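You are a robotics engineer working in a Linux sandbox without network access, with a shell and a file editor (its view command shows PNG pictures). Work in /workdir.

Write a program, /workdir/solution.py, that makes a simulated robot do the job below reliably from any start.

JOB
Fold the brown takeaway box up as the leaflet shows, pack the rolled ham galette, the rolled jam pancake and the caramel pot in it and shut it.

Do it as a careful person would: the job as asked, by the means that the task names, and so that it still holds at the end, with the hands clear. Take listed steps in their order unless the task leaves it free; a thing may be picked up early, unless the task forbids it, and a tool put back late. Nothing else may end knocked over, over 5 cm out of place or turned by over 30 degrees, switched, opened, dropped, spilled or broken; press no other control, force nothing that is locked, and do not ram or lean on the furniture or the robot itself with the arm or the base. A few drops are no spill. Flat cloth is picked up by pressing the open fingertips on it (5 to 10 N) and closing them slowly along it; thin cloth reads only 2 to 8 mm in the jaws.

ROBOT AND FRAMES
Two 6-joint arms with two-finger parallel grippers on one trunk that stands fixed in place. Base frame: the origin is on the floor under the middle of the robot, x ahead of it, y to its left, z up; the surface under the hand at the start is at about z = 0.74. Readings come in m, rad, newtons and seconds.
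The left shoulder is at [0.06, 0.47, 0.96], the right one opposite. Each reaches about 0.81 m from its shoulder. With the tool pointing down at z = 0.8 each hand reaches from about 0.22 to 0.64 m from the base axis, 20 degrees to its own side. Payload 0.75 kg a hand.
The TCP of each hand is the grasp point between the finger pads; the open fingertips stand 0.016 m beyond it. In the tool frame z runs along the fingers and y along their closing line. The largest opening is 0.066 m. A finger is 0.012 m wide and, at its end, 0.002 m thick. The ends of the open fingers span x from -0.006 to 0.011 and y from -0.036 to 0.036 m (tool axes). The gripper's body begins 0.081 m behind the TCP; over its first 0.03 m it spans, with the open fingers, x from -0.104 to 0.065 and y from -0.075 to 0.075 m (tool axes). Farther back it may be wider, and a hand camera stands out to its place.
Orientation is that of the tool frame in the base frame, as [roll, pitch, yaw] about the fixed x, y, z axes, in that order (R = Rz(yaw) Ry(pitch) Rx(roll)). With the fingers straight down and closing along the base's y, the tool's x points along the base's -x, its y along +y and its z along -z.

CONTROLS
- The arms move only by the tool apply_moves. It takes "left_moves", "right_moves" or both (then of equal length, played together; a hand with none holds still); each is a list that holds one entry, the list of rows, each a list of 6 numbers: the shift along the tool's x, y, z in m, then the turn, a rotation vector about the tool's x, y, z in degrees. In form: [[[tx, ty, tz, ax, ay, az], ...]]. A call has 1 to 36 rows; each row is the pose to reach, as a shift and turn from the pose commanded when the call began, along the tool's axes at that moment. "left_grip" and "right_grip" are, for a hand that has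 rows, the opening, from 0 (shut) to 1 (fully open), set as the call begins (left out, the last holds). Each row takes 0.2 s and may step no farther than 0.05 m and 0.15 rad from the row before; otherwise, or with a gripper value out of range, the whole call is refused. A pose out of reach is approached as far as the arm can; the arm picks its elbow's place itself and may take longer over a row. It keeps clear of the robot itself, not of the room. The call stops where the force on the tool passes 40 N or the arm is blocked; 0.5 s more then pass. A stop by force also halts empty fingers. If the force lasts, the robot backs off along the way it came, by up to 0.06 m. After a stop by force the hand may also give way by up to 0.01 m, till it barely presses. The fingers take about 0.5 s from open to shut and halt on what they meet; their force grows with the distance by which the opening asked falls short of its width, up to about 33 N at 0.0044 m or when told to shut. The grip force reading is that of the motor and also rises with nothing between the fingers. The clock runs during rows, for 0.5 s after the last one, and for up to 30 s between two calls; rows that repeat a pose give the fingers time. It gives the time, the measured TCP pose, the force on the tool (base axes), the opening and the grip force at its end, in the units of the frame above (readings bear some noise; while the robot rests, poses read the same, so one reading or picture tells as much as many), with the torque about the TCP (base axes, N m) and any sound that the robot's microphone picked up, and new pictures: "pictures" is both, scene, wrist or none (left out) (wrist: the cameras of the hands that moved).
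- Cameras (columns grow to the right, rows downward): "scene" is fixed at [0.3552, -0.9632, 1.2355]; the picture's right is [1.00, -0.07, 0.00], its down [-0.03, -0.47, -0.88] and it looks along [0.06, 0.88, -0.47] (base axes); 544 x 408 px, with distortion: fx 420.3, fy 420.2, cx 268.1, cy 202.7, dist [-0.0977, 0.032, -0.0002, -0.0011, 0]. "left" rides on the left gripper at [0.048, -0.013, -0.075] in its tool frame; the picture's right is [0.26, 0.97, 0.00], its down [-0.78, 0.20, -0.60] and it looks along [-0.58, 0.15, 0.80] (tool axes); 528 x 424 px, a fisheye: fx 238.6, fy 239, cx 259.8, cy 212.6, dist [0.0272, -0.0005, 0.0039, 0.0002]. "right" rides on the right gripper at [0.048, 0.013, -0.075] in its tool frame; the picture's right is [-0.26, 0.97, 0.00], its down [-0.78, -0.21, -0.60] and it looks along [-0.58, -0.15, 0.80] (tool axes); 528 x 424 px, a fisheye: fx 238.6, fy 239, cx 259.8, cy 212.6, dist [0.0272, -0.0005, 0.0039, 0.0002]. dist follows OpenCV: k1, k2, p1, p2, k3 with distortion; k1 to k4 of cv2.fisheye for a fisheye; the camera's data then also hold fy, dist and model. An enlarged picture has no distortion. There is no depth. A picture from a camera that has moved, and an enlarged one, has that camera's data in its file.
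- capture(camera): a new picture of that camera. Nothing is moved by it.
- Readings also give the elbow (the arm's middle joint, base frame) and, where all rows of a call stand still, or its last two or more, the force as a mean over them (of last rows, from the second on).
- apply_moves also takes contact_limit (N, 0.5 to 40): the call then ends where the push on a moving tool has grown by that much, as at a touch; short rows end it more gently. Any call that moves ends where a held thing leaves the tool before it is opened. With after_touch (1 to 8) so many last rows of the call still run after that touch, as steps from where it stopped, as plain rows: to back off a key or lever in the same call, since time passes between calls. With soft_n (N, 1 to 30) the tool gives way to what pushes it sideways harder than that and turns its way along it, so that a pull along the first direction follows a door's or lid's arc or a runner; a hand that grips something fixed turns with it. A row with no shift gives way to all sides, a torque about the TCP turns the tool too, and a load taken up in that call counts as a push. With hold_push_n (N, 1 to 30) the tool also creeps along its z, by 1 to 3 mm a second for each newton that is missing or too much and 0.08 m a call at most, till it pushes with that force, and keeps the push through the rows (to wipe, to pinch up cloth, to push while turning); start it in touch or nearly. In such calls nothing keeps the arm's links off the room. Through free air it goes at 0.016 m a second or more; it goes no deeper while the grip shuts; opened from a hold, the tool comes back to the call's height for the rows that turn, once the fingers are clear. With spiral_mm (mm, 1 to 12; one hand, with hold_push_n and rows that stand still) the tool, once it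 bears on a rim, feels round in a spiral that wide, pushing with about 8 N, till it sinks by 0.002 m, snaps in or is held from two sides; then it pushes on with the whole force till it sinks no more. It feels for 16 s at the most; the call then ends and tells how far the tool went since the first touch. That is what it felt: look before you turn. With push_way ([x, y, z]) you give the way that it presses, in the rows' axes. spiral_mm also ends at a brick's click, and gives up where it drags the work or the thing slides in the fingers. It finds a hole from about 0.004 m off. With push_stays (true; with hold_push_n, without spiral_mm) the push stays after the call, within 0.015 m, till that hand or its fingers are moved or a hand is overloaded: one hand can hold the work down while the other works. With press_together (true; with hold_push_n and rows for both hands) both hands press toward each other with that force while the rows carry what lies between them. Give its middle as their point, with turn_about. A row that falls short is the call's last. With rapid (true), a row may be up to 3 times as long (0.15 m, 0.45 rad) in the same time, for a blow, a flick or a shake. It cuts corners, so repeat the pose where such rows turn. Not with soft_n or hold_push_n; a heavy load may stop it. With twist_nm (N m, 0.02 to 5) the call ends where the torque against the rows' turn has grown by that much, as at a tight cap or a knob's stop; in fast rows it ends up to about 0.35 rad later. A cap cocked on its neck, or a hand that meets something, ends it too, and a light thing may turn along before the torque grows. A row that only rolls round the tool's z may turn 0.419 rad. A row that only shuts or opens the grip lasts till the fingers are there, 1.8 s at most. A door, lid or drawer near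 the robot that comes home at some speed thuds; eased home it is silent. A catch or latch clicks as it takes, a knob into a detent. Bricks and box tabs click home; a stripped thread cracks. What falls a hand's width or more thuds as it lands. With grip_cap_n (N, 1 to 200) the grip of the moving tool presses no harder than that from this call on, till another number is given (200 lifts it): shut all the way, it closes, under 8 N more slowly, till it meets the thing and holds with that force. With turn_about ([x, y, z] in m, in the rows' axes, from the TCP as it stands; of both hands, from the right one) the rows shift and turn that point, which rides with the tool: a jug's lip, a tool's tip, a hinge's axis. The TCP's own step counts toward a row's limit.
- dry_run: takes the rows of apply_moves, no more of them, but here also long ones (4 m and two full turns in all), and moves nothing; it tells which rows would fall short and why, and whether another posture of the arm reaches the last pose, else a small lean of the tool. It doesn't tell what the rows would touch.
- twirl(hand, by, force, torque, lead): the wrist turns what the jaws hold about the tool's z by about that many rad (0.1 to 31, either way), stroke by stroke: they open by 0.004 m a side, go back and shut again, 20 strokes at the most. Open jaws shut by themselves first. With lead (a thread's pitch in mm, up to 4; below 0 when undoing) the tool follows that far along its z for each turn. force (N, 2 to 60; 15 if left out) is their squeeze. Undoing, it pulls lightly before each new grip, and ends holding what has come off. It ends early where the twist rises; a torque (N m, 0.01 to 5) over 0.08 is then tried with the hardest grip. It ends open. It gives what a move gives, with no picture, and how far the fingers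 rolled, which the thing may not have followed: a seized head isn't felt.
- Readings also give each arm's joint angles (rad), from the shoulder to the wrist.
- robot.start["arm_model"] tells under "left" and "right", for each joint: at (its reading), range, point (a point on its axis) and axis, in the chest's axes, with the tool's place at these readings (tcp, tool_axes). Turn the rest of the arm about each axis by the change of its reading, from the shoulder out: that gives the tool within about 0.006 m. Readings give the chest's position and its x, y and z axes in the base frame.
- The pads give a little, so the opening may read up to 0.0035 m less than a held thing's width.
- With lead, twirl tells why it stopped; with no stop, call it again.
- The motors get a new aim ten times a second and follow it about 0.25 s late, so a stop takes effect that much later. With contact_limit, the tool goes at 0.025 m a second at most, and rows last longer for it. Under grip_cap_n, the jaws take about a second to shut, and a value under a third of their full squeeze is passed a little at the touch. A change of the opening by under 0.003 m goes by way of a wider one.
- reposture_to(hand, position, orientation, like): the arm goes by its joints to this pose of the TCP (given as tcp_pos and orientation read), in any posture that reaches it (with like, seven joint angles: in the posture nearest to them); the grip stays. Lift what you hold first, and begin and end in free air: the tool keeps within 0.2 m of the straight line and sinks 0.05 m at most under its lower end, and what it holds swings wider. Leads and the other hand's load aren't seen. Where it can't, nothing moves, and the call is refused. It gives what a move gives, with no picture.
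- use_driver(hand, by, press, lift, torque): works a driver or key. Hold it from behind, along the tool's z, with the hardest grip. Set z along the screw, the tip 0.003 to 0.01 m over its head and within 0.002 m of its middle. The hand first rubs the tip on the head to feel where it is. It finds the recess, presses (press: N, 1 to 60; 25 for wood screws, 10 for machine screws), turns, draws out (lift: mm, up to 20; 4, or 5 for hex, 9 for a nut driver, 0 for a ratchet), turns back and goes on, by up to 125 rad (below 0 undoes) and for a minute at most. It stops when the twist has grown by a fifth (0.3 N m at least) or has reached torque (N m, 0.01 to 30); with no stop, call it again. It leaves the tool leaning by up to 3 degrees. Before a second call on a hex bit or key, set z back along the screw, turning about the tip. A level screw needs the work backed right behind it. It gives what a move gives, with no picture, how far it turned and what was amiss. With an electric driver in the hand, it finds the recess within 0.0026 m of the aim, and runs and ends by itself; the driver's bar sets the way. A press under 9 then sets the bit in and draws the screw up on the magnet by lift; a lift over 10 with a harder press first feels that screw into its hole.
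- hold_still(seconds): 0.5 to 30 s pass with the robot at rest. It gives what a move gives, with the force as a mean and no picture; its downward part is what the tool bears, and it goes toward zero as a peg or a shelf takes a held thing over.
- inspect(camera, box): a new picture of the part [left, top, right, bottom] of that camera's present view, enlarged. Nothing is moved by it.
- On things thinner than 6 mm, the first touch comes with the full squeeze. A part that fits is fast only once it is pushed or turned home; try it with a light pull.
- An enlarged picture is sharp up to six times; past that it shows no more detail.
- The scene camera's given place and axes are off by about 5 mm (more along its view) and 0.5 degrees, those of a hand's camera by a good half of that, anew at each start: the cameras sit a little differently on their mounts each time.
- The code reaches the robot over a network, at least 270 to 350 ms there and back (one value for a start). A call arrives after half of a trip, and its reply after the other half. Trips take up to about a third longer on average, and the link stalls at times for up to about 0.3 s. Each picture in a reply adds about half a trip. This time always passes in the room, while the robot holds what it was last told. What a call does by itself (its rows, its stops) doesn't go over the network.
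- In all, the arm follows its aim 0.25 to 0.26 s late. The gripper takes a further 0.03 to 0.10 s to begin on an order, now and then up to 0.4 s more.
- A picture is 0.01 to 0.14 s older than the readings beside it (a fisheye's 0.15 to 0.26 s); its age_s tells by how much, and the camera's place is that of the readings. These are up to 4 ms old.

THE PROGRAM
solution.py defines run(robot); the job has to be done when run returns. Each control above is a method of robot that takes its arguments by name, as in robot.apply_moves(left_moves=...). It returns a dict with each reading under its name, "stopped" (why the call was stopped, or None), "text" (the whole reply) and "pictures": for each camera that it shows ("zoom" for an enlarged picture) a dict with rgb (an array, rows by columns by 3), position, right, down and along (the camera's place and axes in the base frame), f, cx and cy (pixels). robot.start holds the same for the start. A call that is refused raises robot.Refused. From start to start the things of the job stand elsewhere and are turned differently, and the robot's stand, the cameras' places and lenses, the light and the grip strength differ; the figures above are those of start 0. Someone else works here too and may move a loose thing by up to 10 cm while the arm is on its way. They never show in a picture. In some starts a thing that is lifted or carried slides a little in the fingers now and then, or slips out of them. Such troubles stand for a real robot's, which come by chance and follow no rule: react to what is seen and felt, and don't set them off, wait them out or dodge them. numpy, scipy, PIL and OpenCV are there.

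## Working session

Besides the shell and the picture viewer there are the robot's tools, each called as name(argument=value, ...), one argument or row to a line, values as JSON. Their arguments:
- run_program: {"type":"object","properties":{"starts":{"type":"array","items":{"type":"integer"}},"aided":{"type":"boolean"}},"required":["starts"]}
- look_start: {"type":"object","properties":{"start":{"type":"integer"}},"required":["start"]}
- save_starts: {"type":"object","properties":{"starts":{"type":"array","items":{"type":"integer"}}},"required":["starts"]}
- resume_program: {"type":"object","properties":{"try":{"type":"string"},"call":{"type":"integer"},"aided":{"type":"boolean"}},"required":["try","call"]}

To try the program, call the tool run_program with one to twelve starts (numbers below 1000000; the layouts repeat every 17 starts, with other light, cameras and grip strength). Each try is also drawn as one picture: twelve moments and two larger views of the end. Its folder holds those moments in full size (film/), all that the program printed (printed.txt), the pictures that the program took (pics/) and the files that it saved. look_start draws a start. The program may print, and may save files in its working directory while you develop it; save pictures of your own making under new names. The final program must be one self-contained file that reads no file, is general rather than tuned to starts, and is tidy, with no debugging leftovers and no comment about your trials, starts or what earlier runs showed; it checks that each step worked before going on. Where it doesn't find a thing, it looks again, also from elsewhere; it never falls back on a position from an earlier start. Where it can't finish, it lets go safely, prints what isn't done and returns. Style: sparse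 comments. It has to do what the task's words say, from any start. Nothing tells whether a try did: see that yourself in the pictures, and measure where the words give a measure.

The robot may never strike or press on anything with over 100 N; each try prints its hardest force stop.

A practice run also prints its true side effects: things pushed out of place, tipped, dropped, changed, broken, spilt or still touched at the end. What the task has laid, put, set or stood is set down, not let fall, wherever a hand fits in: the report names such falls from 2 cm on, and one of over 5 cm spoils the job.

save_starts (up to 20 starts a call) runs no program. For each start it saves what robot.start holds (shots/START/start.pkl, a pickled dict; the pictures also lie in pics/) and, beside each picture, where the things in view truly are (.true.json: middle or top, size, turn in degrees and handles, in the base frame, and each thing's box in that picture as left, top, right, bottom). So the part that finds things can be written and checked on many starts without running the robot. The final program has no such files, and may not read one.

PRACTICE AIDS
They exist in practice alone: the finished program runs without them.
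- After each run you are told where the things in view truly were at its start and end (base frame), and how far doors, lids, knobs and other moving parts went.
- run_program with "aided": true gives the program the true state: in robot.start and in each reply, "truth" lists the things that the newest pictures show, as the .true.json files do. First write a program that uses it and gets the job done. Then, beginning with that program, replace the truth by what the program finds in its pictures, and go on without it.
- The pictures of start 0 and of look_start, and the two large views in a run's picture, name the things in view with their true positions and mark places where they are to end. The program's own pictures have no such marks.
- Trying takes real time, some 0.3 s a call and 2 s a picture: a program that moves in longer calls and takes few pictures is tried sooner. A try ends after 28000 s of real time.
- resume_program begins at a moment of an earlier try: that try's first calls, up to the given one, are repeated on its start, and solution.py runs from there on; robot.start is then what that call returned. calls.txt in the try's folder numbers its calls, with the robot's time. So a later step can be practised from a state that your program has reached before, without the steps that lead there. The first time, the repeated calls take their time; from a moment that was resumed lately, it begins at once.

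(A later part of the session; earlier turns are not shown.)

run_program(
  starts=[95,96,97,98,99,100,101,40123,271828,314159,577215,860001],
  aided=false,
)

```text
start 95: the program ran to its end; ended at 886 s after 418 calls; force stops 0; side effects: none; picture: runs/081_start95/film.png
truly, at the start (base frame, m): brown takeaway box middle [0.398, -0.173, 0.741], turned -157.0 degrees; rolled ham galette middle [0.543, 0.2, 0.752], turned 7.0 degrees; brown takeaway box inside top [0.398, -0.174, 0.743], turned -157.0 degrees; rolled jam pancake middle [0.383, 0.099, 0.752], turned 67.0 degrees; caramel pot middle [0.288, 0.238, 0.749], turned -166.0 degrees; brown takeaway box right side middle [0.286, -0.219, 0.741], turned to 0.0 degrees (shut 90.0, open 0.0); brown takeaway box back wall middle [0.44, -0.275, 0.741], turned to -0.0 degrees (shut 90.0, open 0.0); brown takeaway box front wall middle [0.355, -0.07, 0.741], turned to -0.0 degrees (shut 90.0, open 0.0); brown takeaway box right back ear middle [0.328, -0.32, 0.741], turned to 0.0 degrees (shut 90.0, open 0.0); brown takeaway box right front ear middle [0.244, -0.117, 0.741], turned to -0.0 degrees (shut 90.0, open 0.0); brown takeaway box wall top middle [0.344, -0.043, 0.741], turned to -0.0 degrees (shut 90.0, open 0.0); brown takeaway box left side middle [0.509, -0.126, 0.741], turned to 0.0 degrees (shut 90.0, open 0.0); brown takeaway box inner wall middle [0.333, -0.015, 0.741], turned to -0.0 degrees (shut 90.0, open 0.0); brown takeaway box left back ear middle [0.551, -0.228, 0.741], turned to 0.0 degrees (shut 90.0, open 0.0); brown takeaway box left front ear middle [0.467, -0.025, 0.741], turned to -0.0 degrees (shut 90.0, open 0.0); brown takeaway box lid middle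 [0.48, -0.372, 0.741], turned to 0.0 degrees (shut 90.0, open 0.0)
truly, at the end (base frame, m): brown takeaway box middle [0.375, -0.032, 0.741], turned -179.0 degrees; brown takeaway box wall top middle [0.374, 0.049, 0.795], turned to 87.4 degrees (shut 90.0, open 0.0); brown takeaway box lid middle [0.375, -0.037, 0.791], turned to 92.8 degrees (shut 90.0, open 0.0); brown takeaway box right front ear middle [0.309, 0.048, 0.768], turned to 89.6 degrees (shut 90.0, open 0.0); brown takeaway box right lid wing middle [0.287, -0.036, 0.771], turned to 93.2 degrees (shut 90.0, open 0.0); brown takeaway box right side middle [0.281, -0.033, 0.768], turned to 89.5 degrees (shut 90.0, open 0.0); brown takeaway box inner wall middle [0.374, 0.045, 0.769], turned to 91.8 degrees (shut 90.0, open 0.0); brown takeaway box lid flap middle [0.374, 0.042, 0.766], turned to 87.4 degrees (shut 90.0, open 0.0); brown takeaway box front wall middle [0.374, 0.053, 0.768], turned to 89.5 degrees (shut 90.0, open 0.0); brown takeaway box right back ear middle [0.311, -0.114, 0.768], turned to 89.6 degrees (shut 90.0, open 0.0); brown takeaway box back wall middle [0.376, -0.116, 0.768], turned to 89.6 degrees (shut 90.0, open 0.0); brown takeaway box left side middle [0.469, -0.03, 0.768], turned to 89.5 degrees (shut 90.0, open 0.0); box leaflet middle [0.711, -0.214, 0.873], turned -86.0 degrees
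truly, parts that move: brown takeaway box right side turns from 90 (shut) to 0 (open) degrees: 0 at the start, 0 to 127.8 on the way, 89.5 at the end; brown takeaway box back wall turns from 90 (shut) to 0 (open) degrees: -0 at the start, -0.5 to 90.5 on the way, 89.6 at the end; brown takeaway box front wall turns from 90 (shut) to 0 (open) degrees: -0 at the start, -0 to 90.6 on the way, 89.5 at the end; brown takeaway box right back ear turns from 90 (shut) to 0 (open) degrees: 0 at the start, -1.4 to 172 on the way, 89.6 at the end; brown takeaway box right front ear turns from 90 (shut) to 0 (open) degrees: -0 at the start, -0 to 161.5 on the way, 89.6 at the end; brown takeaway box wall top turns from 90 (shut) to 0 (open) degrees: -0 at the start, -0 to 96.7 on the way, 87.4 at the end; brown takeaway box left side turns from 90 (shut) to 0 (open) degrees: 0 at the start, 0 to 136.4 on the way, 89.5 at the end; brown takeaway box inner wall turns from 90 (shut) to 0 (open) degrees: -0 at the start, -0 to 109.1 on the way, 91.8 at the end

start 96: the program ran to its end; ended at 965 s after 445 calls; force stops 0; side effects: none; picture: runs/081_start96/film.png
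truly, at the start (base frame, m): brown takeaway box middle [0.433, -0.241, 0.741], turned -167.0 degrees; rolled ham galette middle [0.552, 0.102, 0.752], turned 109.0 degrees; brown takeaway box inside top [0.433, -0.242, 0.743], turned -167.0 degrees; rolled jam pancake middle [0.366, 0.132, 0.752], turned -30.0 degrees; caramel pot middle [0.419, 0.031, 0.749], turned -15.0 degrees; brown takeaway box inner wall middle [0.395, -0.075, 0.741], turned to -0.0 degrees (shut 90.0, open 0.0); brown takeaway box right front ear middle [0.291, -0.16, 0.741], turned to -0.0 degrees (shut 90.0, open 0.0); brown takeaway box front wall middle [0.408, -0.133, 0.741], turned to -0.0 degrees (shut 90.0, open 0.0); brown takeaway box wall top middle [0.401, -0.104, 0.741], turned to -0.0 degrees (shut 90.0, open 0.0); brown takeaway box right side middle [0.315, -0.268, 0.741], turned to 0.0 degrees (shut 90.0, open 0.0); brown takeaway box left front ear middle [0.526, -0.107, 0.741], turned to -0.0 degrees (shut 90.0, open 0.0); brown takeaway box right back ear middle [0.34, -0.375, 0.741], turned to 0.0 degrees (shut 90.0, open 0.0); brown takeaway box left side middle [0.55, -0.214, 0.741], turned to 0.0 degrees (shut 90.0, open 0.0); brown takeaway box back wall middle [0.457, -0.349, 0.741], turned to -0.0 degrees (shut 90.0, open 0.0); brown takeaway box left back ear middle [0.575, -0.321, 0.741], turned to 0.0 degrees (shut 90.0, open 0.0)
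truly, at the end (base frame, m): brown takeaway box middle [0.374, -0.028, 0.741], turned -178.0 degrees; brown takeaway box wall top middle [0.371, 0.053, 0.795], turned to 89.7 degrees (shut 90.0, open 0.0); brown takeaway box right front ear middle [0.306, 0.051, 0.768], turned to 89.6 degrees (shut 90.0, open 0.0); brown takeaway box lid middle [0.374, -0.034, 0.792], turned to 93.2 degrees (shut 90.0, open 0.0); brown takeaway box right lid wing middle [0.286, -0.034, 0.771], turned to 93.9 degrees (shut 90.0, open 0.0); brown takeaway box right side middle [0.28, -0.031, 0.768], turned to 89.5 degrees (shut 90.0, open 0.0); brown takeaway box lid flap middle [0.371, 0.046, 0.767], turned to 86.3 degrees (shut 90.0, open 0.0); brown takeaway box inner wall middle [0.371, 0.05, 0.768], turned to 89.9 degrees (shut 90.0, open 0.0); brown takeaway box front wall middle [0.371, 0.057, 0.768], turned to 89.5 degrees (shut 90.0, open 0.0); brown takeaway box right back ear middle [0.312, -0.111, 0.768], turned to 89.5 degrees (shut 90.0, open 0.0); brown takeaway box back wall middle [0.377, -0.112, 0.768], turned to 88.7 degrees (shut 90.0, open 0.0); brown takeaway box left side middle [0.468, -0.024, 0.768], turned to 89.5 degrees (shut 90.0, open 0.0); box leaflet middle [0.785, -0.213, 0.873], turned -101.0 degrees
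truly, parts that move: brown takeaway box inner wall turns from 90 (shut) to 0 (open) degrees: -0 at the start, -0 to 109.3 on the way, 89.9 at the end; brown takeaway box right front ear turns from 90 (shut) to 0 (open) degrees: -0 at the start, -0.2 to 161.2 on the way, 89.6 at the end; brown takeaway box front wall turns from 90 (shut) to 0 (open) degrees: -0 at the start, -0 to 90.6 on the way, 89.5 at the end; brown takeaway box wall top turns from 90 (shut) to 0 (open) degrees: -0 at the start, -0 to 96.6 on the way, 89.7 at the end; brown takeaway box right side turns from 90 (shut) to 0 (open) degrees: 0 at the start, 0 to 134.1 on the way, 89.5 at the end; brown takeaway box left front ear turns from 90 (shut) to 0 (open) degrees: -0 at the start, -2.2 to 133.7 on the way, 89.6 at the end; brown takeaway box right back ear turns from 90 (shut) to 0 (open) degrees: 0 at the start, -0.3 to 172 on the way, 89.5 at the end; brown takeaway box left side turns from 90 (shut) to 0 (open) degrees: 0 at the start, 0 to 136.1 on the way, 89.5 at the end

start 97: the program ran to its end; ended at 882 s after 422 calls; force stops 0; side effects: none; picture: runs/081_start97/film.png
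truly, at the start (base frame, m): brown takeaway box middle [0.4, -0.122, 0.741], turned 179.0 degrees; rolled ham galette middle [0.539, 0.118, 0.752], turned 26.0 degrees; brown takeaway box inside top [0.4, -0.124, 0.743], turned 179.0 degrees; rolled jam pancake middle [0.425, 0.163, 0.752], turned -98.0 degrees; caramel pot middle [0.336, 0.225, 0.749], turned 149.0 degrees; brown takeaway box back wall middle [0.398, -0.233, 0.741], turned to -0.0 degrees (shut 90.0, open 0.0); brown takeaway box inner wall middle [0.402, 0.048, 0.741], turned to -0.0 degrees (shut 90.0, open 0.0); brown takeaway box right back ear middle [0.278, -0.23, 0.741], turned to 0.0 degrees (shut 90.0, open 0.0); brown takeaway box right side middle [0.279, -0.12, 0.741], turned to 0.0 degrees (shut 90.0, open 0.0); brown takeaway box wall top middle [0.402, 0.019, 0.741], turned to -0.0 degrees (shut 90.0, open 0.0); brown takeaway box front wall middle [0.401, -0.011, 0.741], turned to -0.0 degrees (shut 90.0, open 0.0); brown takeaway box left back ear middle [0.519, -0.234, 0.741], turned to 0.0 degrees (shut 90.0, open 0.0); brown takeaway box left side middle [0.52, -0.124, 0.741], turned to 0.0 degrees (shut 90.0, open 0.0); brown takeaway box lid middle [0.396, -0.338, 0.741], turned to 0.0 degrees (shut 90.0, open 0.0); brown takeaway box right lid wing middle [0.286, -0.34, 0.741], turned to 0.0 degrees (shut 90.0, open 0.0); brown takeaway box right front ear middle [0.281, -0.01, 0.741], turned to -0.0 degrees (shut 90.0, open 0.0)
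truly, at the end (base frame, m): brown takeaway box wall top middle [0.37, 0.043, 0.795], turned to 89.1 degrees (shut 90.0, open 0.0); brown takeaway box right front ear middle [0.306, 0.044, 0.768], turned to 89.6 degrees (shut 90.0, open 0.0); brown takeaway box right lid wing middle [0.281, -0.039, 0.771], turned to 93.1 degrees (shut 90.0, open 0.0); brown takeaway box lid middle [0.369, -0.043, 0.792], turned to 92.0 degrees (shut 90.0, open 0.0); brown takeaway box right side middle [0.275, -0.036, 0.768], turned to 89.4 degrees (shut 90.0, open 0.0); brown takeaway box lid flap middle [0.37, 0.036, 0.768], turned to 87.5 degrees (shut 90.0, open 0.0); brown takeaway box inner wall middle [0.37, 0.04, 0.769], turned to 90.8 degrees (shut 90.0, open 0.0); brown takeaway box front wall middle [0.371, 0.047, 0.768], turned to 89.5 degrees (shut 90.0, open 0.0); brown takeaway box right back ear middle [0.303, -0.117, 0.768], turned to 89.6 degrees (shut 90.0, open 0.0); brown takeaway box back wall middle [0.368, -0.122, 0.768], turned to 89.8 degrees (shut 90.0, open 0.0); brown takeaway box left side middle [0.463, -0.039, 0.768], turned to 89.4 degrees (shut 90.0, open 0.0); box leaflet middle [0.729, -0.252, 0.873], turned -98.0 degrees
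truly, parts that move: brown takeaway box back wall turns from 90 (shut) to 0 (open) degrees: -0 at the start, -0.6 to 90.5 on the way, 89.8 at the end; brown takeaway box inner wall turns from 90 (shut) to 0 (open) degrees: -0 at the start, -0 to 109.3 on the way, 90.8 at the end; brown takeaway box right back ear turns from 90 (shut) to 0 (open) degrees: 0 at the start, -1.2 to 172 on the way, 89.6 at the end; brown takeaway box right side turns from 90 (shut) to 0 (open) degrees: 0 at the start, 0 to 131.5 on the way, 89.4 at the end; brown takeaway box wall top turns from 90 (shut) to 0 (open) degrees: -0 at the start, -0 to 96.3 on the way, 89.1 at the end; brown takeaway box front wall turns from 90 (shut) to 0 (open) degrees: -0 at the start, -0 to 90.7 on the way, 89.5 at the end; brown takeaway box left back ear turns from 90 (shut) to 0 (open) degrees: 0 at the start, -1.6 to 172 on the way, 89.7 at the end; brown takeaway box left side turns from 90 (shut) to 0 (open) degrees: 0 at the start, 0 to 135.4 on the way, 89.4 at the end

start 98: the program ran to its end; ended at 878 s after 417 calls; force stops 0; side effects: none; picture: runs/081_start98/film.png
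truly, at the start (base frame, m): brown takeaway box middle [0.373, -0.208, 0.741], turned 153.0 degrees; rolled ham galette middle [0.498, 0.215, 0.752], turned -104.0 degrees; brown takeaway box inside top [0.372, -0.209, 0.743], turned 153.0 degrees; rolled jam pancake middle [0.41, 0.116, 0.752], turned 101.0 degrees; caramel pot middle [0.257, 0.077, 0.749], turned 108.0 degrees; brown takeaway box front wall middle [0.423, -0.109, 0.741], turned to -0.0 degrees (shut 90.0, open 0.0); brown takeaway box right side middle [0.265, -0.154, 0.741], turned to 0.0 degrees (shut 90.0, open 0.0); brown takeaway box wall top middle [0.436, -0.082, 0.741], turned to -0.0 degrees (shut 90.0, open 0.0); brown takeaway box back wall middle [0.323, -0.307, 0.741], turned to -0.0 degrees (shut 90.0, open 0.0); brown takeaway box left side middle [0.481, -0.262, 0.741], turned to 0.0 degrees (shut 90.0, open 0.0); brown takeaway box right front ear middle [0.315, -0.055, 0.741], turned to -0.0 degrees (shut 90.0, open 0.0); brown takeaway box inner wall middle [0.45, -0.056, 0.741], turned to -0.0 degrees (shut 90.0, open 0.0); brown takeaway box left front ear middle [0.53, -0.164, 0.741], turned to -0.0 degrees (shut 90.0, open 0.0); brown takeaway box right back ear middle [0.216, -0.252, 0.741], turned to 0.0 degrees (shut 90.0, open 0.0); brown takeaway box left back ear middle [0.431, -0.36, 0.741], turned to 0.0 degrees (shut 90.0, open 0.0); brown takeaway box lid middle [0.275, -0.401, 0.741], turned to -0.0 degrees (shut 90.0, open 0.0)
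truly, at the end (base frame, m): brown takeaway box wall top middle [0.372, 0.051, 0.795], turned to 89.1 degrees (shut 90.0, open 0.0); brown takeaway box right lid wing middle [0.285, -0.034, 0.771], turned to 93.4 degrees (shut 90.0, open 0.0); brown takeaway box lid middle [0.373, -0.035, 0.791], turned to 92.6 degrees (shut 90.0, open 0.0); brown takeaway box right side middle [0.279, -0.031, 0.768], turned to 89.5 degrees (shut 90.0, open 0.0); brown takeaway box inner wall middle [0.372, 0.048, 0.769], turned to 91.2 degrees (shut 90.0, open 0.0); brown takeaway box lid flap middle [0.372, 0.044, 0.766], turned to 86.2 degrees (shut 90.0, open 0.0); brown takeaway box front wall middle [0.372, 0.055, 0.768], turned to 89.5 degrees (shut 90.0, open 0.0); brown takeaway box right back ear middle [0.309, -0.111, 0.768], turned to 89.6 degrees (shut 90.0, open 0.0); brown takeaway box back wall middle [0.374, -0.114, 0.768], turned to 89.5 degrees (shut 90.0, open 0.0); brown takeaway box left side middle [0.467, -0.028, 0.768], turned to 89.5 degrees (shut 90.0, open 0.0); box leaflet middle [0.709, -0.145, 0.873], turned -86.0 degrees
truly, parts that move: brown takeaway box front wall turns from 90 (shut) to 0 (open) degrees: -0 at the start, -0 to 90.6 on the way, 89.5 at the end; brown takeaway box right side turns from 90 (shut) to 0 (open) degrees: 0 at the start, 0 to 129 on the way, 89.5 at the end; brown takeaway box wall top turns from 90 (shut) to 0 (open) degrees: -0 at the start, -0 to 96.8 on the way, 89.1 at the end; brown takeaway box back wall turns from 90 (shut) to 0 (open) degrees: -0 at the start, -0.5 to 90.5 on the way, 89.5 at the end; brown takeaway box left side turns from 90 (shut) to 0 (open) degrees: 0 at the start, 0 to 136.3 on the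 way, 89.5 at the end; brown takeaway box right front ear turns from 90 (shut) to 0 (open) degrees: -0 at the start, -0 to 162.2 on the way, 89.6 at the end; brown takeaway box inner wall turns from 90 (shut) to 0 (open) degrees: -0 at the start, -0 to 109.2 on the way, 91.2 at the end; brown takeaway box left front ear turns from 90 (shut) to 0 (open) degrees: -0 at the start, -3 to 132.7 on the way, 89.6 at the end

start 99: the program ran to its end; ended at 918 s after 428 calls; force stops 0; side effects: none; picture: runs/081_start99/film.png
truly, at the start (base frame, m): brown takeaway box middle [0.296, -0.054, 0.741], turned 151.0 degrees; rolled ham galette middle [0.538, 0.074, 0.752], turned 13.0 degrees; brown takeaway box inside top [0.295, -0.056, 0.743], turned 151.0 degrees; rolled jam pancake middle [0.407, 0.245, 0.752], turned 66.0 degrees; caramel pot middle [0.242, 0.202, 0.749], turned 41.0 degrees; brown takeaway box left side middle [0.402, -0.112, 0.741], turned to -0.0 degrees (shut 90.0, open 0.0); brown takeaway box left back ear middle [0.35, -0.209, 0.741], turned to 0.0 degrees (shut 90.0, open 0.0); brown takeaway box left front ear middle [0.455, -0.015, 0.741], turned to -0.0 degrees (shut 90.0, open 0.0); brown takeaway box back wall middle [0.243, -0.152, 0.741], turned to -0.0 degrees (shut 90.0, open 0.0); brown takeaway box front wall middle [0.349, 0.043, 0.741], turned to -0.0 degrees (shut 90.0, open 0.0); brown takeaway box inner wall middle [0.377, 0.095, 0.741], turned to -0.0 degrees (shut 90.0, open 0.0); brown takeaway box left lid wing middle [0.288, -0.3, 0.741], turned to 0.0 degrees (shut 90.0, open 0.0); brown takeaway box wall top middle [0.363, 0.069, 0.741], turned to -0.0 degrees (shut 90.0, open 0.0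); box leaflet middle [0.673, -0.232, 0.873], turned -96.0 degrees; brown takeaway box right front ear middle [0.243, 0.1, 0.741], turned to -0.0 degrees (shut 90.0, open 0.0); brown takeaway box lid middle [0.193, -0.244, 0.741], turned to 0.0 degrees (shut 90.0, open 0.0)
truly, at the end (base frame, m): brown takeaway box middle [0.374, -0.029, 0.741], turned -179.0 degrees; brown takeaway box right front ear middle [0.308, 0.051, 0.768], turned to 89.6 degrees (shut 90.0, open 0.0); brown takeaway box wall top middle [0.373, 0.052, 0.795], turned to 90.0 degrees (shut 90.0, open 0.0); brown takeaway box right lid wing middle [0.285, -0.033, 0.771], turned to 93.2 degrees (shut 90.0, open 0.0); brown takeaway box lid middle [0.374, -0.034, 0.792], turned to 92.1 degrees (shut 90.0, open 0.0); brown takeaway box right side middle [0.279, -0.031, 0.768], turned to 89.4 degrees (shut 90.0, open 0.0); brown takeaway box inner wall middle [0.373, 0.048, 0.768], turned to 90.3 degrees (shut 90.0, open 0.0); brown takeaway box lid flap middle [0.373, 0.045, 0.767], turned to 86.9 degrees (shut 90.0, open 0.0); brown takeaway box front wall middle [0.373, 0.055, 0.768], turned to 89.5 degrees (shut 90.0, open 0.0); brown takeaway box right back ear middle [0.31, -0.111, 0.768], turned to 89.6 degrees (shut 90.0, open 0.0); brown takeaway box back wall middle [0.375, -0.114, 0.768], turned to 89.9 degrees (shut 90.0, open 0.0); brown takeaway box left side middle [0.468, -0.028, 0.768], turned to 89.5 degrees (shut 90.0, open 0.0); box leaflet middle [0.673, -0.232, 0.873], turned -96.0 degrees
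truly, parts that move: brown takeaway box left side turns from 90 (shut) to 0 (open) degrees: -0 at the start, -0.3 to 136.8 on the way, 89.5 at the end; brown takeaway box left back ear turns from 90 (shut) to 0 (open) degrees: 0 at the start, -3.7 to 172 on the way, 89.6 at the end; brown takeaway box left front ear turns from 90 (shut) to 0 (open) degrees: -0 at the start, -3.7 to 133.2 on the way, 89.6 at the end; brown takeaway box back wall turns from 90 (shut) to 0 (open) degrees: -0 at the start, -0.5 to 90.5 on the way, 89.9 at the end; brown takeaway box front wall turns from 90 (shut) to 0 (open) degrees: -0 at the start, -0 to 90.6 on the way, 89.5 at the end; brown takeaway box inner wall turns from 90 (shut) to 0 (open) degrees: -0 at the start, -0 to 109 on the way, 90.3 at the end; brown takeaway box left lid wing turns from 90 (shut) to 0 (open) degrees: 0 at the start, -0.9 to 172 on the way, 92.8 at the end; brown takeaway box wall top turns from 90 (shut) to 0 (open) degrees: -0 at the start, -0 to 96.7 on the way, 90 at the end

start 100: the program ran to its end; ended at 952 s after 436 calls; force stops 0; side effects: none; picture: runs/081_start100/film.png
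truly, at the start (base frame, m): brown takeaway box middle [0.35, -0.109, 0.741], turned 148.0 degrees; rolled ham galette middle [0.511, 0.106, 0.752], turned 90.0 degrees; brown takeaway box inside top [0.349, -0.11, 0.743], turned 148.0 degrees; rolled jam pancake middle [0.283, 0.174, 0.752], turned 41.0 degrees; caramel pot middle [0.327, 0.317, 0.749], turned 96.0 degrees; brown takeaway box right side middle [0.247, -0.045, 0.741], turned to 0.0 degrees (shut 90.0, open 0.0); brown takeaway box right back ear middle [0.19, -0.139, 0.741], turned to 0.0 degrees (shut 90.0, open 0.0); brown takeaway box right front ear middle [0.305, 0.048, 0.741], turned to -0.0 degrees (shut 90.0, open 0.0); brown takeaway box back wall middle [0.292, -0.203, 0.741], turned to -0.0 degrees (shut 90.0, open 0.0); brown takeaway box front wall middle [0.408, -0.015, 0.741], turned to -0.0 degrees (shut 90.0, open 0.0); brown takeaway box wall top middle [0.424, 0.011, 0.741], turned to -0.0 degrees (shut 90.0, open 0.0); brown takeaway box inner wall middle [0.439, 0.036, 0.741], turned to -0.0 degrees (shut 90.0, open 0.0); brown takeaway box left side middle [0.453, -0.172, 0.741], turned to 0.0 degrees (shut 90.0, open 0.0); brown takeaway box right lid wing middle [0.141, -0.238, 0.741], turned to 0.0 degrees (shut 90.0, open 0.0); brown takeaway box lid middle [0.236, -0.293, 0.741], turned to 0.0 degrees (shut 90.0, open 0.0); brown takeaway box left back ear middle [0.395, -0.266, 0.741], turned to 0.0 degrees (shut 90.0, open 0.0)
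truly, at the end (base frame, m): brown takeaway box wall top middle [0.375, 0.047, 0.795], turned to 86.9 degrees (shut 90.0, open 0.0); brown takeaway box right lid wing middle [0.286, -0.037, 0.771], turned to 94.3 degrees (shut 90.0, open 0.0); brown takeaway box right side middle [0.28, -0.034, 0.768], turned to 89.5 degrees (shut 90.0, open 0.0); brown takeaway box lid middle [0.374, -0.039, 0.791], turned to 92.8 degrees (shut 90.0, open 0.0); brown takeaway box inner wall middle [0.375, 0.043, 0.769], turned to 92.3 degrees (shut 90.0, open 0.0); brown takeaway box lid flap middle [0.375, 0.04, 0.766], turned to 87.3 degrees (shut 90.0, open 0.0); brown takeaway box front wall middle [0.375, 0.05, 0.768], turned to 89.5 degrees (shut 90.0, open 0.0); brown takeaway box right back ear middle [0.309, -0.115, 0.768], turned to 89.6 degrees (shut 90.0, open 0.0); brown takeaway box back wall middle [0.374, -0.118, 0.768], turned to 89.6 degrees (shut 90.0, open 0.0); brown takeaway box left side middle [0.469, -0.034, 0.768], turned to 89.5 degrees (shut 90.0, open 0.0); box leaflet middle [0.682, -0.212, 0.873], turned -92.0 degrees
truly, parts that move: brown takeaway box right side turns from 90 (shut) to 0 (open) degrees: 0 at the start, 0 to 129.2 on the way, 89.5 at the end; brown takeaway box right back ear turns from 90 (shut) to 0 (open) degrees: 0 at the start, -1.8 to 172 on the way, 89.6 at the end; brown takeaway box right front ear turns from 90 (shut) to 0 (open) degrees: -0 at the start, -0 to 164.3 on the way, 89.6 at the end; brown takeaway box back wall turns from 90 (shut) to 0 (open) degrees: -0 at the start, -0.4 to 90.5 on the way, 89.6 at the end; brown takeaway box front wall turns from 90 (shut) to 0 (open) degrees: -0 at the start, -0 to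 90.9 on the way, 89.5 at the end; brown takeaway box wall top turns from 90 (shut) to 0 (open) degrees: -0 at the start, -0 to 96.3 on the way, 86.9 at the end; brown takeaway box inner wall turns from 90 (shut) to 0 (open) degrees: -0 at the start, -0 to 109.7 on the way, 92.3 at the end; brown takeaway box left side turns from 90 (shut) to 0 (open) degrees: 0 at the start, -0.1 to 137.2 on the way, 89.5 at the end

start 101: the program ran to its end; ended at 1054 s after 484 calls; force stops 0; side effects: none; picture: runs/081_start101/film.png
truly, at the start (base frame, m): brown takeaway box middle [0.474, -0.213, 0.741], turned 179.0 degrees; rolled ham galette middle [0.563, 0.045, 0.752], turned -20.0 degrees; brown takeaway box inside top [0.474, -0.214, 0.743], turned 179.0 degrees; rolled jam pancake middle [0.371, 0.192, 0.752], turned 151.0 degrees; caramel pot middle [0.316, 0.042, 0.749], turned 12.0 degrees; brown takeaway box right side middle [0.354, -0.21, 0.741], turned to 0.0 degrees (shut 90.0, open 0.0); brown takeaway box right front ear middle [0.356, -0.1, 0.741], turned to -0.0 degrees (shut 90.0, open 0.0); brown takeaway box front wall middle [0.477, -0.102, 0.741], turned to -0.0 degrees (shut 90.0, open 0.0); brown takeaway box wall top middle [0.477, -0.072, 0.741], turned to -0.0 degrees (shut 90.0, open 0.0); brown takeaway box inner wall middle [0.478, -0.043, 0.741], turned to -0.0 degrees (shut 90.0, open 0.0); brown takeaway box right back ear middle [0.352, -0.32, 0.741], turned to 0.0 degrees (shut 90.0, open 0.0); brown takeaway box back wall middle [0.472, -0.323, 0.741], turned to -0.0 degrees (shut 90.0, open 0.0); brown takeaway box left side middle [0.595, -0.215, 0.741], turned to 0.0 degrees (shut 90.0, open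 0.0); brown takeaway box left front ear middle [0.597, -0.105, 0.741], turned to -0.0 degrees (shut 90.0, open 0.0); brown takeaway box left back ear middle [0.593, -0.325, 0.741], turned to 0.0 degrees (shut 90.0, open 0.0); brown takeaway box right lid wing middle [0.36, -0.43, 0.741], turned to 0.0 degrees (shut 90.0, open 0.0)
truly, at the end (base frame, m): brown takeaway box middle [0.376, -0.032, 0.741], turned -179.0 degrees; brown takeaway box wall top middle [0.375, 0.049, 0.795], turned to 88.7 degrees (shut 90.0, open 0.0); brown takeaway box right lid wing middle [0.288, -0.035, 0.771], turned to 94.6 degrees (shut 90.0, open 0.0); brown takeaway box lid middle [0.376, -0.037, 0.791], turned to 92.3 degrees (shut 90.0, open 0.0); brown takeaway box right side middle [0.282, -0.033, 0.768], turned to 89.5 degrees (shut 90.0, open 0.0); brown takeaway box inner wall middle [0.375, 0.046, 0.769], turned to 91.0 degrees (shut 90.0, open 0.0); brown takeaway box lid flap middle [0.375, 0.042, 0.766], turned to 87.4 degrees (shut 90.0, open 0.0); brown takeaway box front wall middle [0.375, 0.052, 0.768], turned to 89.5 degrees (shut 90.0, open 0.0); brown takeaway box right back ear middle [0.312, -0.114, 0.768], turned to 89.6 degrees (shut 90.0, open 0.0); brown takeaway box back wall middle [0.377, -0.116, 0.768], turned to 90.0 degrees (shut 90.0, open 0.0); brown takeaway box left side middle [0.47, -0.031, 0.768], turned to 89.5 degrees (shut 90.0, open 0.0); box leaflet middle [0.732, -0.342, 0.873], turned -95.0 degrees
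truly, parts that move: brown takeaway box right side turns from 90 (shut) to 0 (open) degrees: 0 at the start, 0 to 129.9 on the way, 89.5 at the end; brown takeaway box right front ear turns from 90 (shut) to 0 (open) degrees: -0 at the start, -0 to 160.7 on the way, 89.6 at the end; brown takeaway box front wall turns from 90 (shut) to 0 (open) degrees: -0 at the start, -0 to 90.6 on the way, 89.5 at the end; brown takeaway box wall top turns from 90 (shut) to 0 (open) degrees: -0 at the start, -0 to 97.3 on the way, 88.7 at the end; brown takeaway box inner wall turns from 90 (shut) to 0 (open) degrees: -0 at the start, -0 to 109 on the way, 91 at the end; brown takeaway box right back ear turns from 90 (shut) to 0 (open) degrees: 0 at the start, -1.4 to 172 on the way, 89.6 at the end; brown takeaway box back wall turns from 90 (shut) to 0 (open) degrees: -0 at the start, -0.9 to 90.5 on the way, 90 at the end; brown takeaway box left side turns from 90 (shut) to 0 (open) degrees: 0 at the start, 0 to 136.6 on the way, 89.5 at the end

start 40123: the program ran to its end; ended at 1060 s after 505 calls; force stops 0; side effects: none; picture: runs/081_start40123/film.png
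truly, at the start (base frame, m): brown takeaway box middle [0.35, -0.248, 0.741], turned 138.0 degrees; rolled ham galette middle [0.489, 0.06, 0.752], turned 113.0 degrees; brown takeaway box inside top [0.348, -0.249, 0.743], turned 138.0 degrees; rolled jam pancake middle [0.266, 0.092, 0.752], turned -5.0 degrees; caramel pot middle [0.335, 0.002, 0.749], turned -179.0 degrees; brown takeaway box back wall middle [0.275, -0.33, 0.741], turned to -0.0 degrees (shut 90.0, open 0.0); brown takeaway box right side middle [0.26, -0.167, 0.741], turned to 0.0 degrees (shut 90.0, open 0.0); brown takeaway box left side middle [0.439, -0.329, 0.741], turned to -0.0 degrees (shut 90.0, open 0.0); brown takeaway box front wall middle [0.424, -0.166, 0.741], turned to -0.0 degrees (shut 90.0, open 0.0); brown takeaway box right back ear middle [0.186, -0.249, 0.741], turned to 0.0 degrees (shut 90.0, open 0.0); brown takeaway box left back ear middle [0.365, -0.41, 0.741], turned to 0.0 degrees (shut 90.0, open 0.0); brown takeaway box wall top middle [0.444, -0.144, 0.741], turned to -0.0 degrees (shut 90.0, open 0.0); brown takeaway box right front ear middle [0.334, -0.085, 0.741], turned to -0.0 degrees (shut 90.0, open 0.0); brown takeaway box left front ear middle [0.513, -0.247, 0.741], turned to -0.0 degrees (shut 90.0, open 0.0); brown takeaway box inner wall middle [0.464, -0.122, 0.741], turned to -0.0 degrees (shut 90.0, open 0.0); brown takeaway box lid middle [0.204, -0.408, 0.741], turned to -0.0 degrees (shut 90.0, open 0.0)
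truly, at the end (base frame, m): brown takeaway box middle [0.378, -0.029, 0.741], turned -179.0 degrees; brown takeaway box wall top middle [0.376, 0.052, 0.795], turned to 90.1 degrees (shut 90.0, open 0.0); brown takeaway box right front ear middle [0.311, 0.05, 0.768], turned to 89.6 degrees (shut 90.0, open 0.0); brown takeaway box right lid wing middle [0.29, -0.034, 0.771], turned to 95.2 degrees (shut 90.0, open 0.0); brown takeaway box lid middle [0.378, -0.034, 0.791], turned to 92.4 degrees (shut 90.0, open 0.0); brown takeaway box right side middle [0.283, -0.031, 0.768], turned to 89.5 degrees (shut 90.0, open 0.0); brown takeaway box inner wall middle [0.376, 0.048, 0.768], turned to 89.5 degrees (shut 90.0, open 0.0); brown takeaway box lid flap middle [0.376, 0.044, 0.766], turned to 87.2 degrees (shut 90.0, open 0.0); brown takeaway box front wall middle [0.376, 0.055, 0.768], turned to 89.5 degrees (shut 90.0, open 0.0); brown takeaway box right back ear middle [0.314, -0.112, 0.768], turned to 89.6 degrees (shut 90.0, open 0.0); brown takeaway box back wall middle [0.379, -0.113, 0.768], turned to 89.8 degrees (shut 90.0, open 0.0); brown takeaway box left side middle [0.472, -0.027, 0.768], turned to 89.5 degrees (shut 90.0, open 0.0); box leaflet middle [0.721, -0.338, 0.873], turned -94.0 degrees
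truly, parts that move: brown takeaway box back wall turns from 90 (shut) to 0 (open) degrees: -0 at the start, -1 to 90.5 on the way, 89.8 at the end; brown takeaway box right side turns from 90 (shut) to 0 (open) degrees: 0 at the start, 0 to 126.4 on the way, 89.5 at the end; brown takeaway box left side turns from 90 (shut) to 0 (open) degrees: -0 at the start, -0.1 to 136.5 on the way, 89.5 at the end; brown takeaway box front wall turns from 90 (shut) to 0 (open) degrees: -0 at the start, -0 to 90.6 on the way, 89.5 at the end; brown takeaway box right back ear turns from 90 (shut) to 0 (open) degrees: 0 at the start, -1.7 to 172 on the way, 89.6 at the end; brown takeaway box left back ear turns from 90 (shut) to 0 (open) degrees: 0 at the start, -3.1 to 172 on the way, 89.6 at the end; brown takeaway box wall top turns from 90 (shut) to 0 (open) degrees: -0 at the start, -0 to 96.6 on the way, 90.1 at the end; brown takeaway box right front ear turns from 90 (shut) to 0 (open) degrees: -0 at the start, -0 to 163.5 on the way, 89.6 at the end
The inner wall's tabs were not heard to click home.

start 271828: the program ran to its end; ended at 966 s after 433 calls; force stops 0; side effects: none; picture: runs/081_start271828/film.png
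truly, at the start (base frame, m): brown takeaway box middle [0.35, -0.109, 0.741], turned 148.0 degrees; rolled ham galette middle [0.511, 0.106, 0.752], turned 90.0 degrees; brown takeaway box inside top [0.349, -0.11, 0.743], turned 148.0 degrees; rolled jam pancake middle [0.282, 0.174, 0.752], turned 41.0 degrees; caramel pot middle [0.327, 0.317, 0.749], turned 96.0 degrees; brown takeaway box right side middle [0.247, -0.045, 0.741], turned to 0.0 degrees (shut 90.0, open 0.0); brown takeaway box right front ear middle [0.305, 0.048, 0.741], turned to -0.0 degrees (shut 90.0, open 0.0); brown takeaway box front wall middle [0.408, -0.015, 0.741], turned to -0.0 degrees (shut 90.0, open 0.0); brown takeaway box right back ear middle [0.19, -0.139, 0.741], turned to 0.0 degrees (shut 90.0, open 0.0); copper sleeve middle [0.495, 0.615, 0.75], turned -90.0 degrees; brown takeaway box wall top middle [0.424, 0.011, 0.741], turned to -0.0 degrees (shut 90.0, open 0.0); brown takeaway box back wall middle [0.292, -0.203, 0.741], turned to -0.0 degrees (shut 90.0, open 0.0); brown takeaway box inner wall middle [0.439, 0.036, 0.741], turned to -0.0 degrees (shut 90.0, open 0.0); brown takeaway box left side middle [0.453, -0.172, 0.741], turned to 0.0 degrees (shut 90.0, open 0.0); brown takeaway box left front ear middle [0.51, -0.079, 0.741], turned to -0.0 degrees (shut 90.0, open 0.0); brown takeaway box right lid wing middle [0.141, -0.238, 0.741], turned to 0.0 degrees (shut 90.0, open 0.0)
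truly, at the end (base frame, m): brown takeaway box wall top middle [0.373, 0.047, 0.795], turned to 89.8 degrees (shut 90.0, open 0.0); brown takeaway box right lid wing middle [0.283, -0.034, 0.771], turned to 94.0 degrees (shut 90.0, open 0.0); brown takeaway box lid middle [0.371, -0.039, 0.791], turned to 92.4 degrees (shut 90.0, open 0.0); brown takeaway box right side middle [0.277, -0.031, 0.768], turned to 89.5 degrees (shut 90.0, open 0.0); brown takeaway box inner wall middle [0.373, 0.044, 0.768], turned to 89.8 degrees (shut 90.0, open 0.0); brown takeaway box lid flap middle [0.373, 0.04, 0.766], turned to 87.3 degrees (shut 90.0, open 0.0); brown takeaway box front wall middle [0.373, 0.05, 0.768], turned to 89.5 degrees (shut 90.0, open 0.0); brown takeaway box right back ear middle [0.304, -0.113, 0.768], turned to 89.6 degrees (shut 90.0, open 0.0); brown takeaway box back wall middle [0.369, -0.118, 0.768], turned to 89.8 degrees (shut 90.0, open 0.0); brown takeaway box left side middle [0.465, -0.036, 0.768], turned to 89.5 degrees (shut 90.0, open 0.0); box leaflet middle [0.682, -0.211, 0.873], turned -92.0 degrees
truly, parts that move: brown takeaway box right side turns from 90 (shut) to 0 (open) degrees: 0 at the start, 0 to 133.5 on the way, 89.5 at the end; brown takeaway box right front ear turns from 90 (shut) to 0 (open) degrees: -0 at the start, -0 to 162.2 on the way, 89.6 at the end; brown takeaway box front wall turns from 90 (shut) to 0 (open) degrees: -0 at the start, -0 to 90.6 on the way, 89.5 at the end; brown takeaway box right back ear turns from 90 (shut) to 0 (open) degrees: 0 at the start, -1.5 to 172 on the way, 89.6 at the end; brown takeaway box wall top turns from 90 (shut) to 0 (open) degrees: -0 at the start, -0 to 96.8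 on the way, 89.8 at the end; brown takeaway box back wall turns from 90 (shut) to 0 (open) degrees: -0 at the start, -1 to 90.5 on the way, 89.8 at the end; brown takeaway box inner wall turns from 90 (shut) to 0 (open) degrees: -0 at the start, -0 to 109.5 on the way, 89.8 at the end; brown takeaway box left side turns from 90 (shut) to 0 (open) degrees: 0 at the start, -0.1 to 136.1 on the way, 89.5 at the end

start 314159: the program ran to its end; ended at 980 s after 469 calls; force stops 0; side effects: none; picture: runs/081_start314159/film.png
truly, at the start (base frame, m): brown takeaway box middle [0.474, -0.213, 0.741], turned 179.0 degrees; rolled ham galette middle [0.563, 0.045, 0.752], turned -20.0 degrees; brown takeaway box inside top [0.474, -0.214, 0.743], turned 179.0 degrees; rolled jam pancake middle [0.371, 0.192, 0.752], turned 151.0 degrees; caramel pot middle [0.316, 0.042, 0.749], turned 12.0 degrees; brown takeaway box right side middle [0.354, -0.21, 0.741], turned to 0.0 degrees (shut 90.0, open 0.0); brown takeaway box right back ear middle [0.352, -0.32, 0.741], turned to 0.0 degrees (shut 90.0, open 0.0); brown takeaway box right front ear middle [0.356, -0.1, 0.741], turned to -0.0 degrees (shut 90.0, open 0.0); brown takeaway box back wall middle [0.472, -0.323, 0.741], turned to -0.0 degrees (shut 90.0, open 0.0); brown takeaway box front wall middle [0.477, -0.102, 0.741], turned to -0.0 degrees (shut 90.0, open 0.0); brown takeaway box wall top middle [0.477, -0.072, 0.741], turned to -0.0 degrees (shut 90.0, open 0.0); brown takeaway box inner wall middle [0.478, -0.043, 0.741], turned to -0.0 degrees (shut 90.0, open 0.0); brown takeaway box right lid wing middle [0.36, -0.43, 0.741], turned to 0.0 degrees (shut 90.0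, open 0.0); brown takeaway box left side middle [0.595, -0.215, 0.741], turned to 0.0 degrees (shut 90.0, open 0.0); brown takeaway box lid middle [0.47, -0.429, 0.741], turned to 0.0 degrees (shut 90.0, open 0.0); brown takeaway box left back ear middle [0.593, -0.325, 0.741], turned to 0.0 degrees (shut 90.0, open 0.0)
truly, at the end (base frame, m): brown takeaway box wall top middle [0.377, 0.047, 0.795], turned to 88.9 degrees (shut 90.0, open 0.0); brown takeaway box lid middle [0.375, -0.04, 0.791], turned to 93.2 degrees (shut 90.0, open 0.0); brown takeaway box right lid wing middle [0.287, -0.035, 0.771], turned to 93.0 degrees (shut 90.0, open 0.0); brown takeaway box right side middle [0.281, -0.032, 0.768], turned to 89.6 degrees (shut 90.0, open 0.0); brown takeaway box inner wall middle [0.376, 0.043, 0.769], turned to 90.3 degrees (shut 90.0, open 0.0); brown takeaway box lid flap middle [0.376, 0.039, 0.766], turned to 86.8 degrees (shut 90.0, open 0.0); brown takeaway box front wall middle [0.377, 0.05, 0.768], turned to 89.5 degrees (shut 90.0, open 0.0); brown takeaway box right back ear middle [0.309, -0.114, 0.768], turned to 89.6 degrees (shut 90.0, open 0.0); brown takeaway box back wall middle [0.373, -0.118, 0.768], turned to 89.2 degrees (shut 90.0, open 0.0); brown takeaway box left side middle [0.469, -0.036, 0.768], turned to 89.6 degrees (shut 90.0, open 0.0); box leaflet middle [0.732, -0.342, 0.873], turned -95.0 degrees
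truly, parts that move: brown takeaway box right side turns from 90 (shut) to 0 (open) degrees: 0 at the start, 0 to 131.1 on the way, 89.6 at the end; brown takeaway box right back ear turns from 90 (shut) to 0 (open) degrees: 0 at the start, -1.6 to 172 on the way, 89.6 at the end; brown takeaway box right front ear turns from 90 (shut) to 0 (open) degrees: -0 at the start, -0 to 163.4 on the way, 89.6 at the end; brown takeaway box back wall turns from 90 (shut) to 0 (open) degrees: -0 at the start, -0.9 to 90.6 on the way, 89.2 at the end; brown takeaway box front wall turns from 90 (shut) to 0 (open) degrees: -0 at the start, -0 to 90.7 on the way, 89.5 at the end; brown takeaway box wall top turns from 90 (shut) to 0 (open) degrees: -0 at the start, -0 to 96.7 on the way, 88.9 at the end; brown takeaway box inner wall turns from 90 (shut) to 0 (open) degrees: -0 at the start, -0 to 109.3 on the way, 90.3 at the end; brown takeaway box right lid wing turns from 90 (shut) to 0 (open) degrees: 0 at the start, 0 to 172 on the way, 93 at the end

start 577215: the program ran to its end; ended at 918 s after 432 calls; force stops 0; side effects: none; picture: runs/081_start577215/film.png
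truly, at the start (base frame, m): brown takeaway box middle [0.296, -0.054, 0.741], turned 151.0 degrees; rolled ham galette middle [0.538, 0.074, 0.752], turned 13.0 degrees; brown takeaway box inside top [0.295, -0.056, 0.743], turned 151.0 degrees; rolled jam pancake middle [0.407, 0.245, 0.752], turned 66.0 degrees; caramel pot middle [0.242, 0.202, 0.749], turned 41.0 degrees; brown takeaway box left side middle [0.402, -0.112, 0.741], turned to -0.0 degrees (shut 90.0, open 0.0); brown takeaway box front wall middle [0.349, 0.043, 0.741], turned to -0.0 degrees (shut 90.0, open 0.0); brown takeaway box left front ear middle [0.455, -0.015, 0.741], turned to -0.0 degrees (shut 90.0, open 0.0); brown takeaway box wall top middle [0.363, 0.069, 0.741], turned to -0.0 degrees (shut 90.0, open 0.0); brown takeaway box back wall middle [0.243, -0.152, 0.741], turned to -0.0 degrees (shut 90.0, open 0.0); brown takeaway box left back ear middle [0.35, -0.209, 0.741], turned to 0.0 degrees (shut 90.0, open 0.0); brown takeaway box inner wall middle [0.377, 0.095, 0.741], turned to -0.0 degrees (shut 90.0, open 0.0); brown takeaway box right side middle [0.19, 0.003, 0.741], turned to 0.0 degrees (shut 90.0, open 0.0); brown takeaway box right front ear middle [0.243, 0.1, 0.741], turned to -0.0 degrees (shut 90.0, open 0.0); brown takeaway box right back ear middle [0.138, -0.094, 0.741], turned to 0.0 degrees (shut 90.0, open 0.0); brown takeaway box lid middle [0.193, -0.244, 0.741], turned to 0.0 degrees (shut 90.0, open 0.0)
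truly, at the end (base frame, m): brown takeaway box wall top middle [0.373, 0.056, 0.795], turned to 89.7 degrees (shut 90.0, open 0.0); brown takeaway box right front ear middle [0.308, 0.057, 0.768], turned to 89.6 degrees (shut 90.0, open 0.0); brown takeaway box right lid wing middle [0.284, -0.027, 0.771], turned to 93.3 degrees (shut 90.0, open 0.0); brown takeaway box lid middle [0.372, -0.03, 0.792], turned to 92.4 degrees (shut 90.0, open 0.0); brown takeaway box right side middle [0.278, -0.024, 0.768], turned to 89.5 degrees (shut 90.0, open 0.0); brown takeaway box inner wall middle [0.373, 0.052, 0.768], turned to 90.1 degrees (shut 90.0, open 0.0); brown takeaway box lid flap middle [0.373, 0.049, 0.767], turned to 87.1 degrees (shut 90.0, open 0.0); brown takeaway box front wall middle [0.373, 0.059, 0.768], turned to 89.5 degrees (shut 90.0, open 0.0); brown takeaway box right back ear middle [0.306, -0.105, 0.768], turned to 89.6 degrees (shut 90.0, open 0.0); brown takeaway box back wall middle [0.371, -0.109, 0.768], turned to 89.6 degrees (shut 90.0, open 0.0); brown takeaway box left side middle [0.466, -0.026, 0.768], turned to 89.5 degrees (shut 90.0, open 0.0); box leaflet middle [0.673, -0.232, 0.873], turned -96.0 degrees
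truly, parts that move: brown takeaway box left side turns from 90 (shut) to 0 (open) degrees: -0 at the start, -0 to 137.7 on the way, 89.5 at the end; brown takeaway box front wall turns from 90 (shut) to 0 (open) degrees: -0 at the start, -0 to 90.6 on the way, 89.5 at the end; brown takeaway box left front ear turns from 90 (shut) to 0 (open) degrees: -0 at the start, -4.8 to 132.5 on the way, 89.6 at the end; brown takeaway box wall top turns from 90 (shut) to 0 (open) degrees: -0 at the start, -0 to 96.6 on the way, 89.7 at the end; brown takeaway box back wall turns from 90 (shut) to 0 (open) degrees: -0 at the start, -1.2 to 90.5 on the way, 89.6 at the end; brown takeaway box left back ear turns from 90 (shut) to 0 (open) degrees: 0 at the start, -4.8 to 172 on the way, 89.6 at the end; brown takeaway box inner wall turns from 90 (shut) to 0 (open) degrees: -0 at the start, -0 to 109.4 on the way, 90.1 at the end; brown takeaway box right side turns from 90 (shut) to 0 (open) degrees: 0 at the start, 0 to 128.7 on the way, 89.5 at the end

start 860001: the program ran to its end; ended at 891 s after 404 calls; force stops 0; side effects: none; picture: runs/081_start860001/film.png
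truly, at the start (base frame, m): brown takeaway box middle [0.444, -0.089, 0.741], turned -168.0 degrees; rolled ham galette middle [0.623, 0.237, 0.752], turned 26.0 degrees; brown takeaway box inside top [0.445, -0.091, 0.743], turned -168.0 degrees; rolled jam pancake middle [0.466, 0.3, 0.752], turned -100.0 degrees; caramel pot middle [0.355, 0.241, 0.749], turned -27.0 degrees; brown takeaway box right front ear middle [0.304, -0.006, 0.741], turned to -0.0 degrees (shut 90.0, open 0.0); brown takeaway box right side middle [0.326, -0.114, 0.741], turned to 0.0 degrees (shut 90.0, open 0.0); brown takeaway box front wall middle [0.422, 0.019, 0.741], turned to -0.0 degrees (shut 90.0, open 0.0); brown takeaway box wall top middle [0.416, 0.048, 0.741], turned to -0.0 degrees (shut 90.0, open 0.0); brown takeaway box right back ear middle [0.348, -0.221, 0.741], turned to 0.0 degrees (shut 90.0, open 0.0); brown takeaway box inner wall middle [0.41, 0.077, 0.741], turned to -0.0 degrees (shut 90.0, open 0.0); brown takeaway box back wall middle [0.467, -0.198, 0.741], turned to -0.0 degrees (shut 90.0, open 0.0); brown takeaway box left front ear middle [0.541, 0.042, 0.741], turned to -0.0 degrees (shut 90.0, open 0.0); brown takeaway box left side middle [0.563, -0.065, 0.741], turned to 0.0 degrees (shut 90.0, open 0.0); brown takeaway box right lid wing middle [0.38, -0.327, 0.741], turned to 0.0 degrees (shut 90.0, open 0.0); brown takeaway box lid middle [0.488, -0.301, 0.741], turned to 0.0 degrees (shut 90.0, open 0.0)
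truly, at the end (base frame, m): brown takeaway box middle [0.377, -0.033, 0.741], turned -179.0 degrees; brown takeaway box wall top middle [0.376, 0.048, 0.795], turned to 83.1 degrees (shut 90.0, open 0.0); brown takeaway box right front ear middle [0.311, 0.047, 0.768], turned to 89.6 degrees (shut 90.0, open 0.0); brown takeaway box right lid wing middle [0.289, -0.036, 0.771], turned to 95.3 degrees (shut 90.0, open 0.0); brown takeaway box lid middle [0.377, -0.038, 0.791], turned to 92.4 degrees (shut 90.0, open 0.0); brown takeaway box right side middle [0.283, -0.034, 0.768], turned to 89.5 degrees (shut 90.0, open 0.0); brown takeaway box inner wall middle [0.376, 0.045, 0.769], turned to 96.0 degrees (shut 90.0, open 0.0); brown takeaway box lid flap middle [0.376, 0.041, 0.766], turned to 87.8 degrees (shut 90.0, open 0.0); brown takeaway box front wall middle [0.376, 0.052, 0.768], turned to 89.5 degrees (shut 90.0, open 0.0); brown takeaway box right back ear middle [0.313, -0.114, 0.768], turned to 89.6 degrees (shut 90.0, open 0.0); brown takeaway box back wall middle [0.378, -0.117, 0.768], turned to 90.0 degrees (shut 90.0, open 0.0); brown takeaway box left side middle [0.471, -0.031, 0.768], turned to 89.5 degrees (shut 90.0, open 0.0); box leaflet middle [0.781, -0.17, 0.873], turned -106.0 degrees
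truly, parts that move: brown takeaway box right front ear turns from 90 (shut) to 0 (open) degrees: -0 at the start, -0 to 164.1 on the way, 89.6 at the end; brown takeaway box right side turns from 90 (shut) to 0 (open) degrees: 0 at the start, 0 to 129.6 on the way, 89.5 at the end; brown takeaway box front wall turns from 90 (shut) to 0 (open) degrees: -0 at the start, -0 to 90.7 on the way, 89.5 at the end; brown takeaway box wall top turns from 90 (shut) to 0 (open) degrees: -0 at the start, -0 to 96.9 on the way, 83.1 at the end; brown takeaway box right back ear turns from 90 (shut) to 0 (open) degrees: 0 at the start, -0.6 to 172 on the way, 89.6 at the end; brown takeaway box inner wall turns from 90 (shut) to 0 (open) degrees: -0 at the start, -0 to 111.1 on the way, 96 at the end; brown takeaway box back wall turns from 90 (shut) to 0 (open) degrees: -0 at the start, -0.2 to 90.5 on the way, 90 at the end; brown takeaway box left front ear turns from 90 (shut) to 0 (open) degrees: -0 at the start, -2.1 to 135.4 on the way, 89.6 at the end
```

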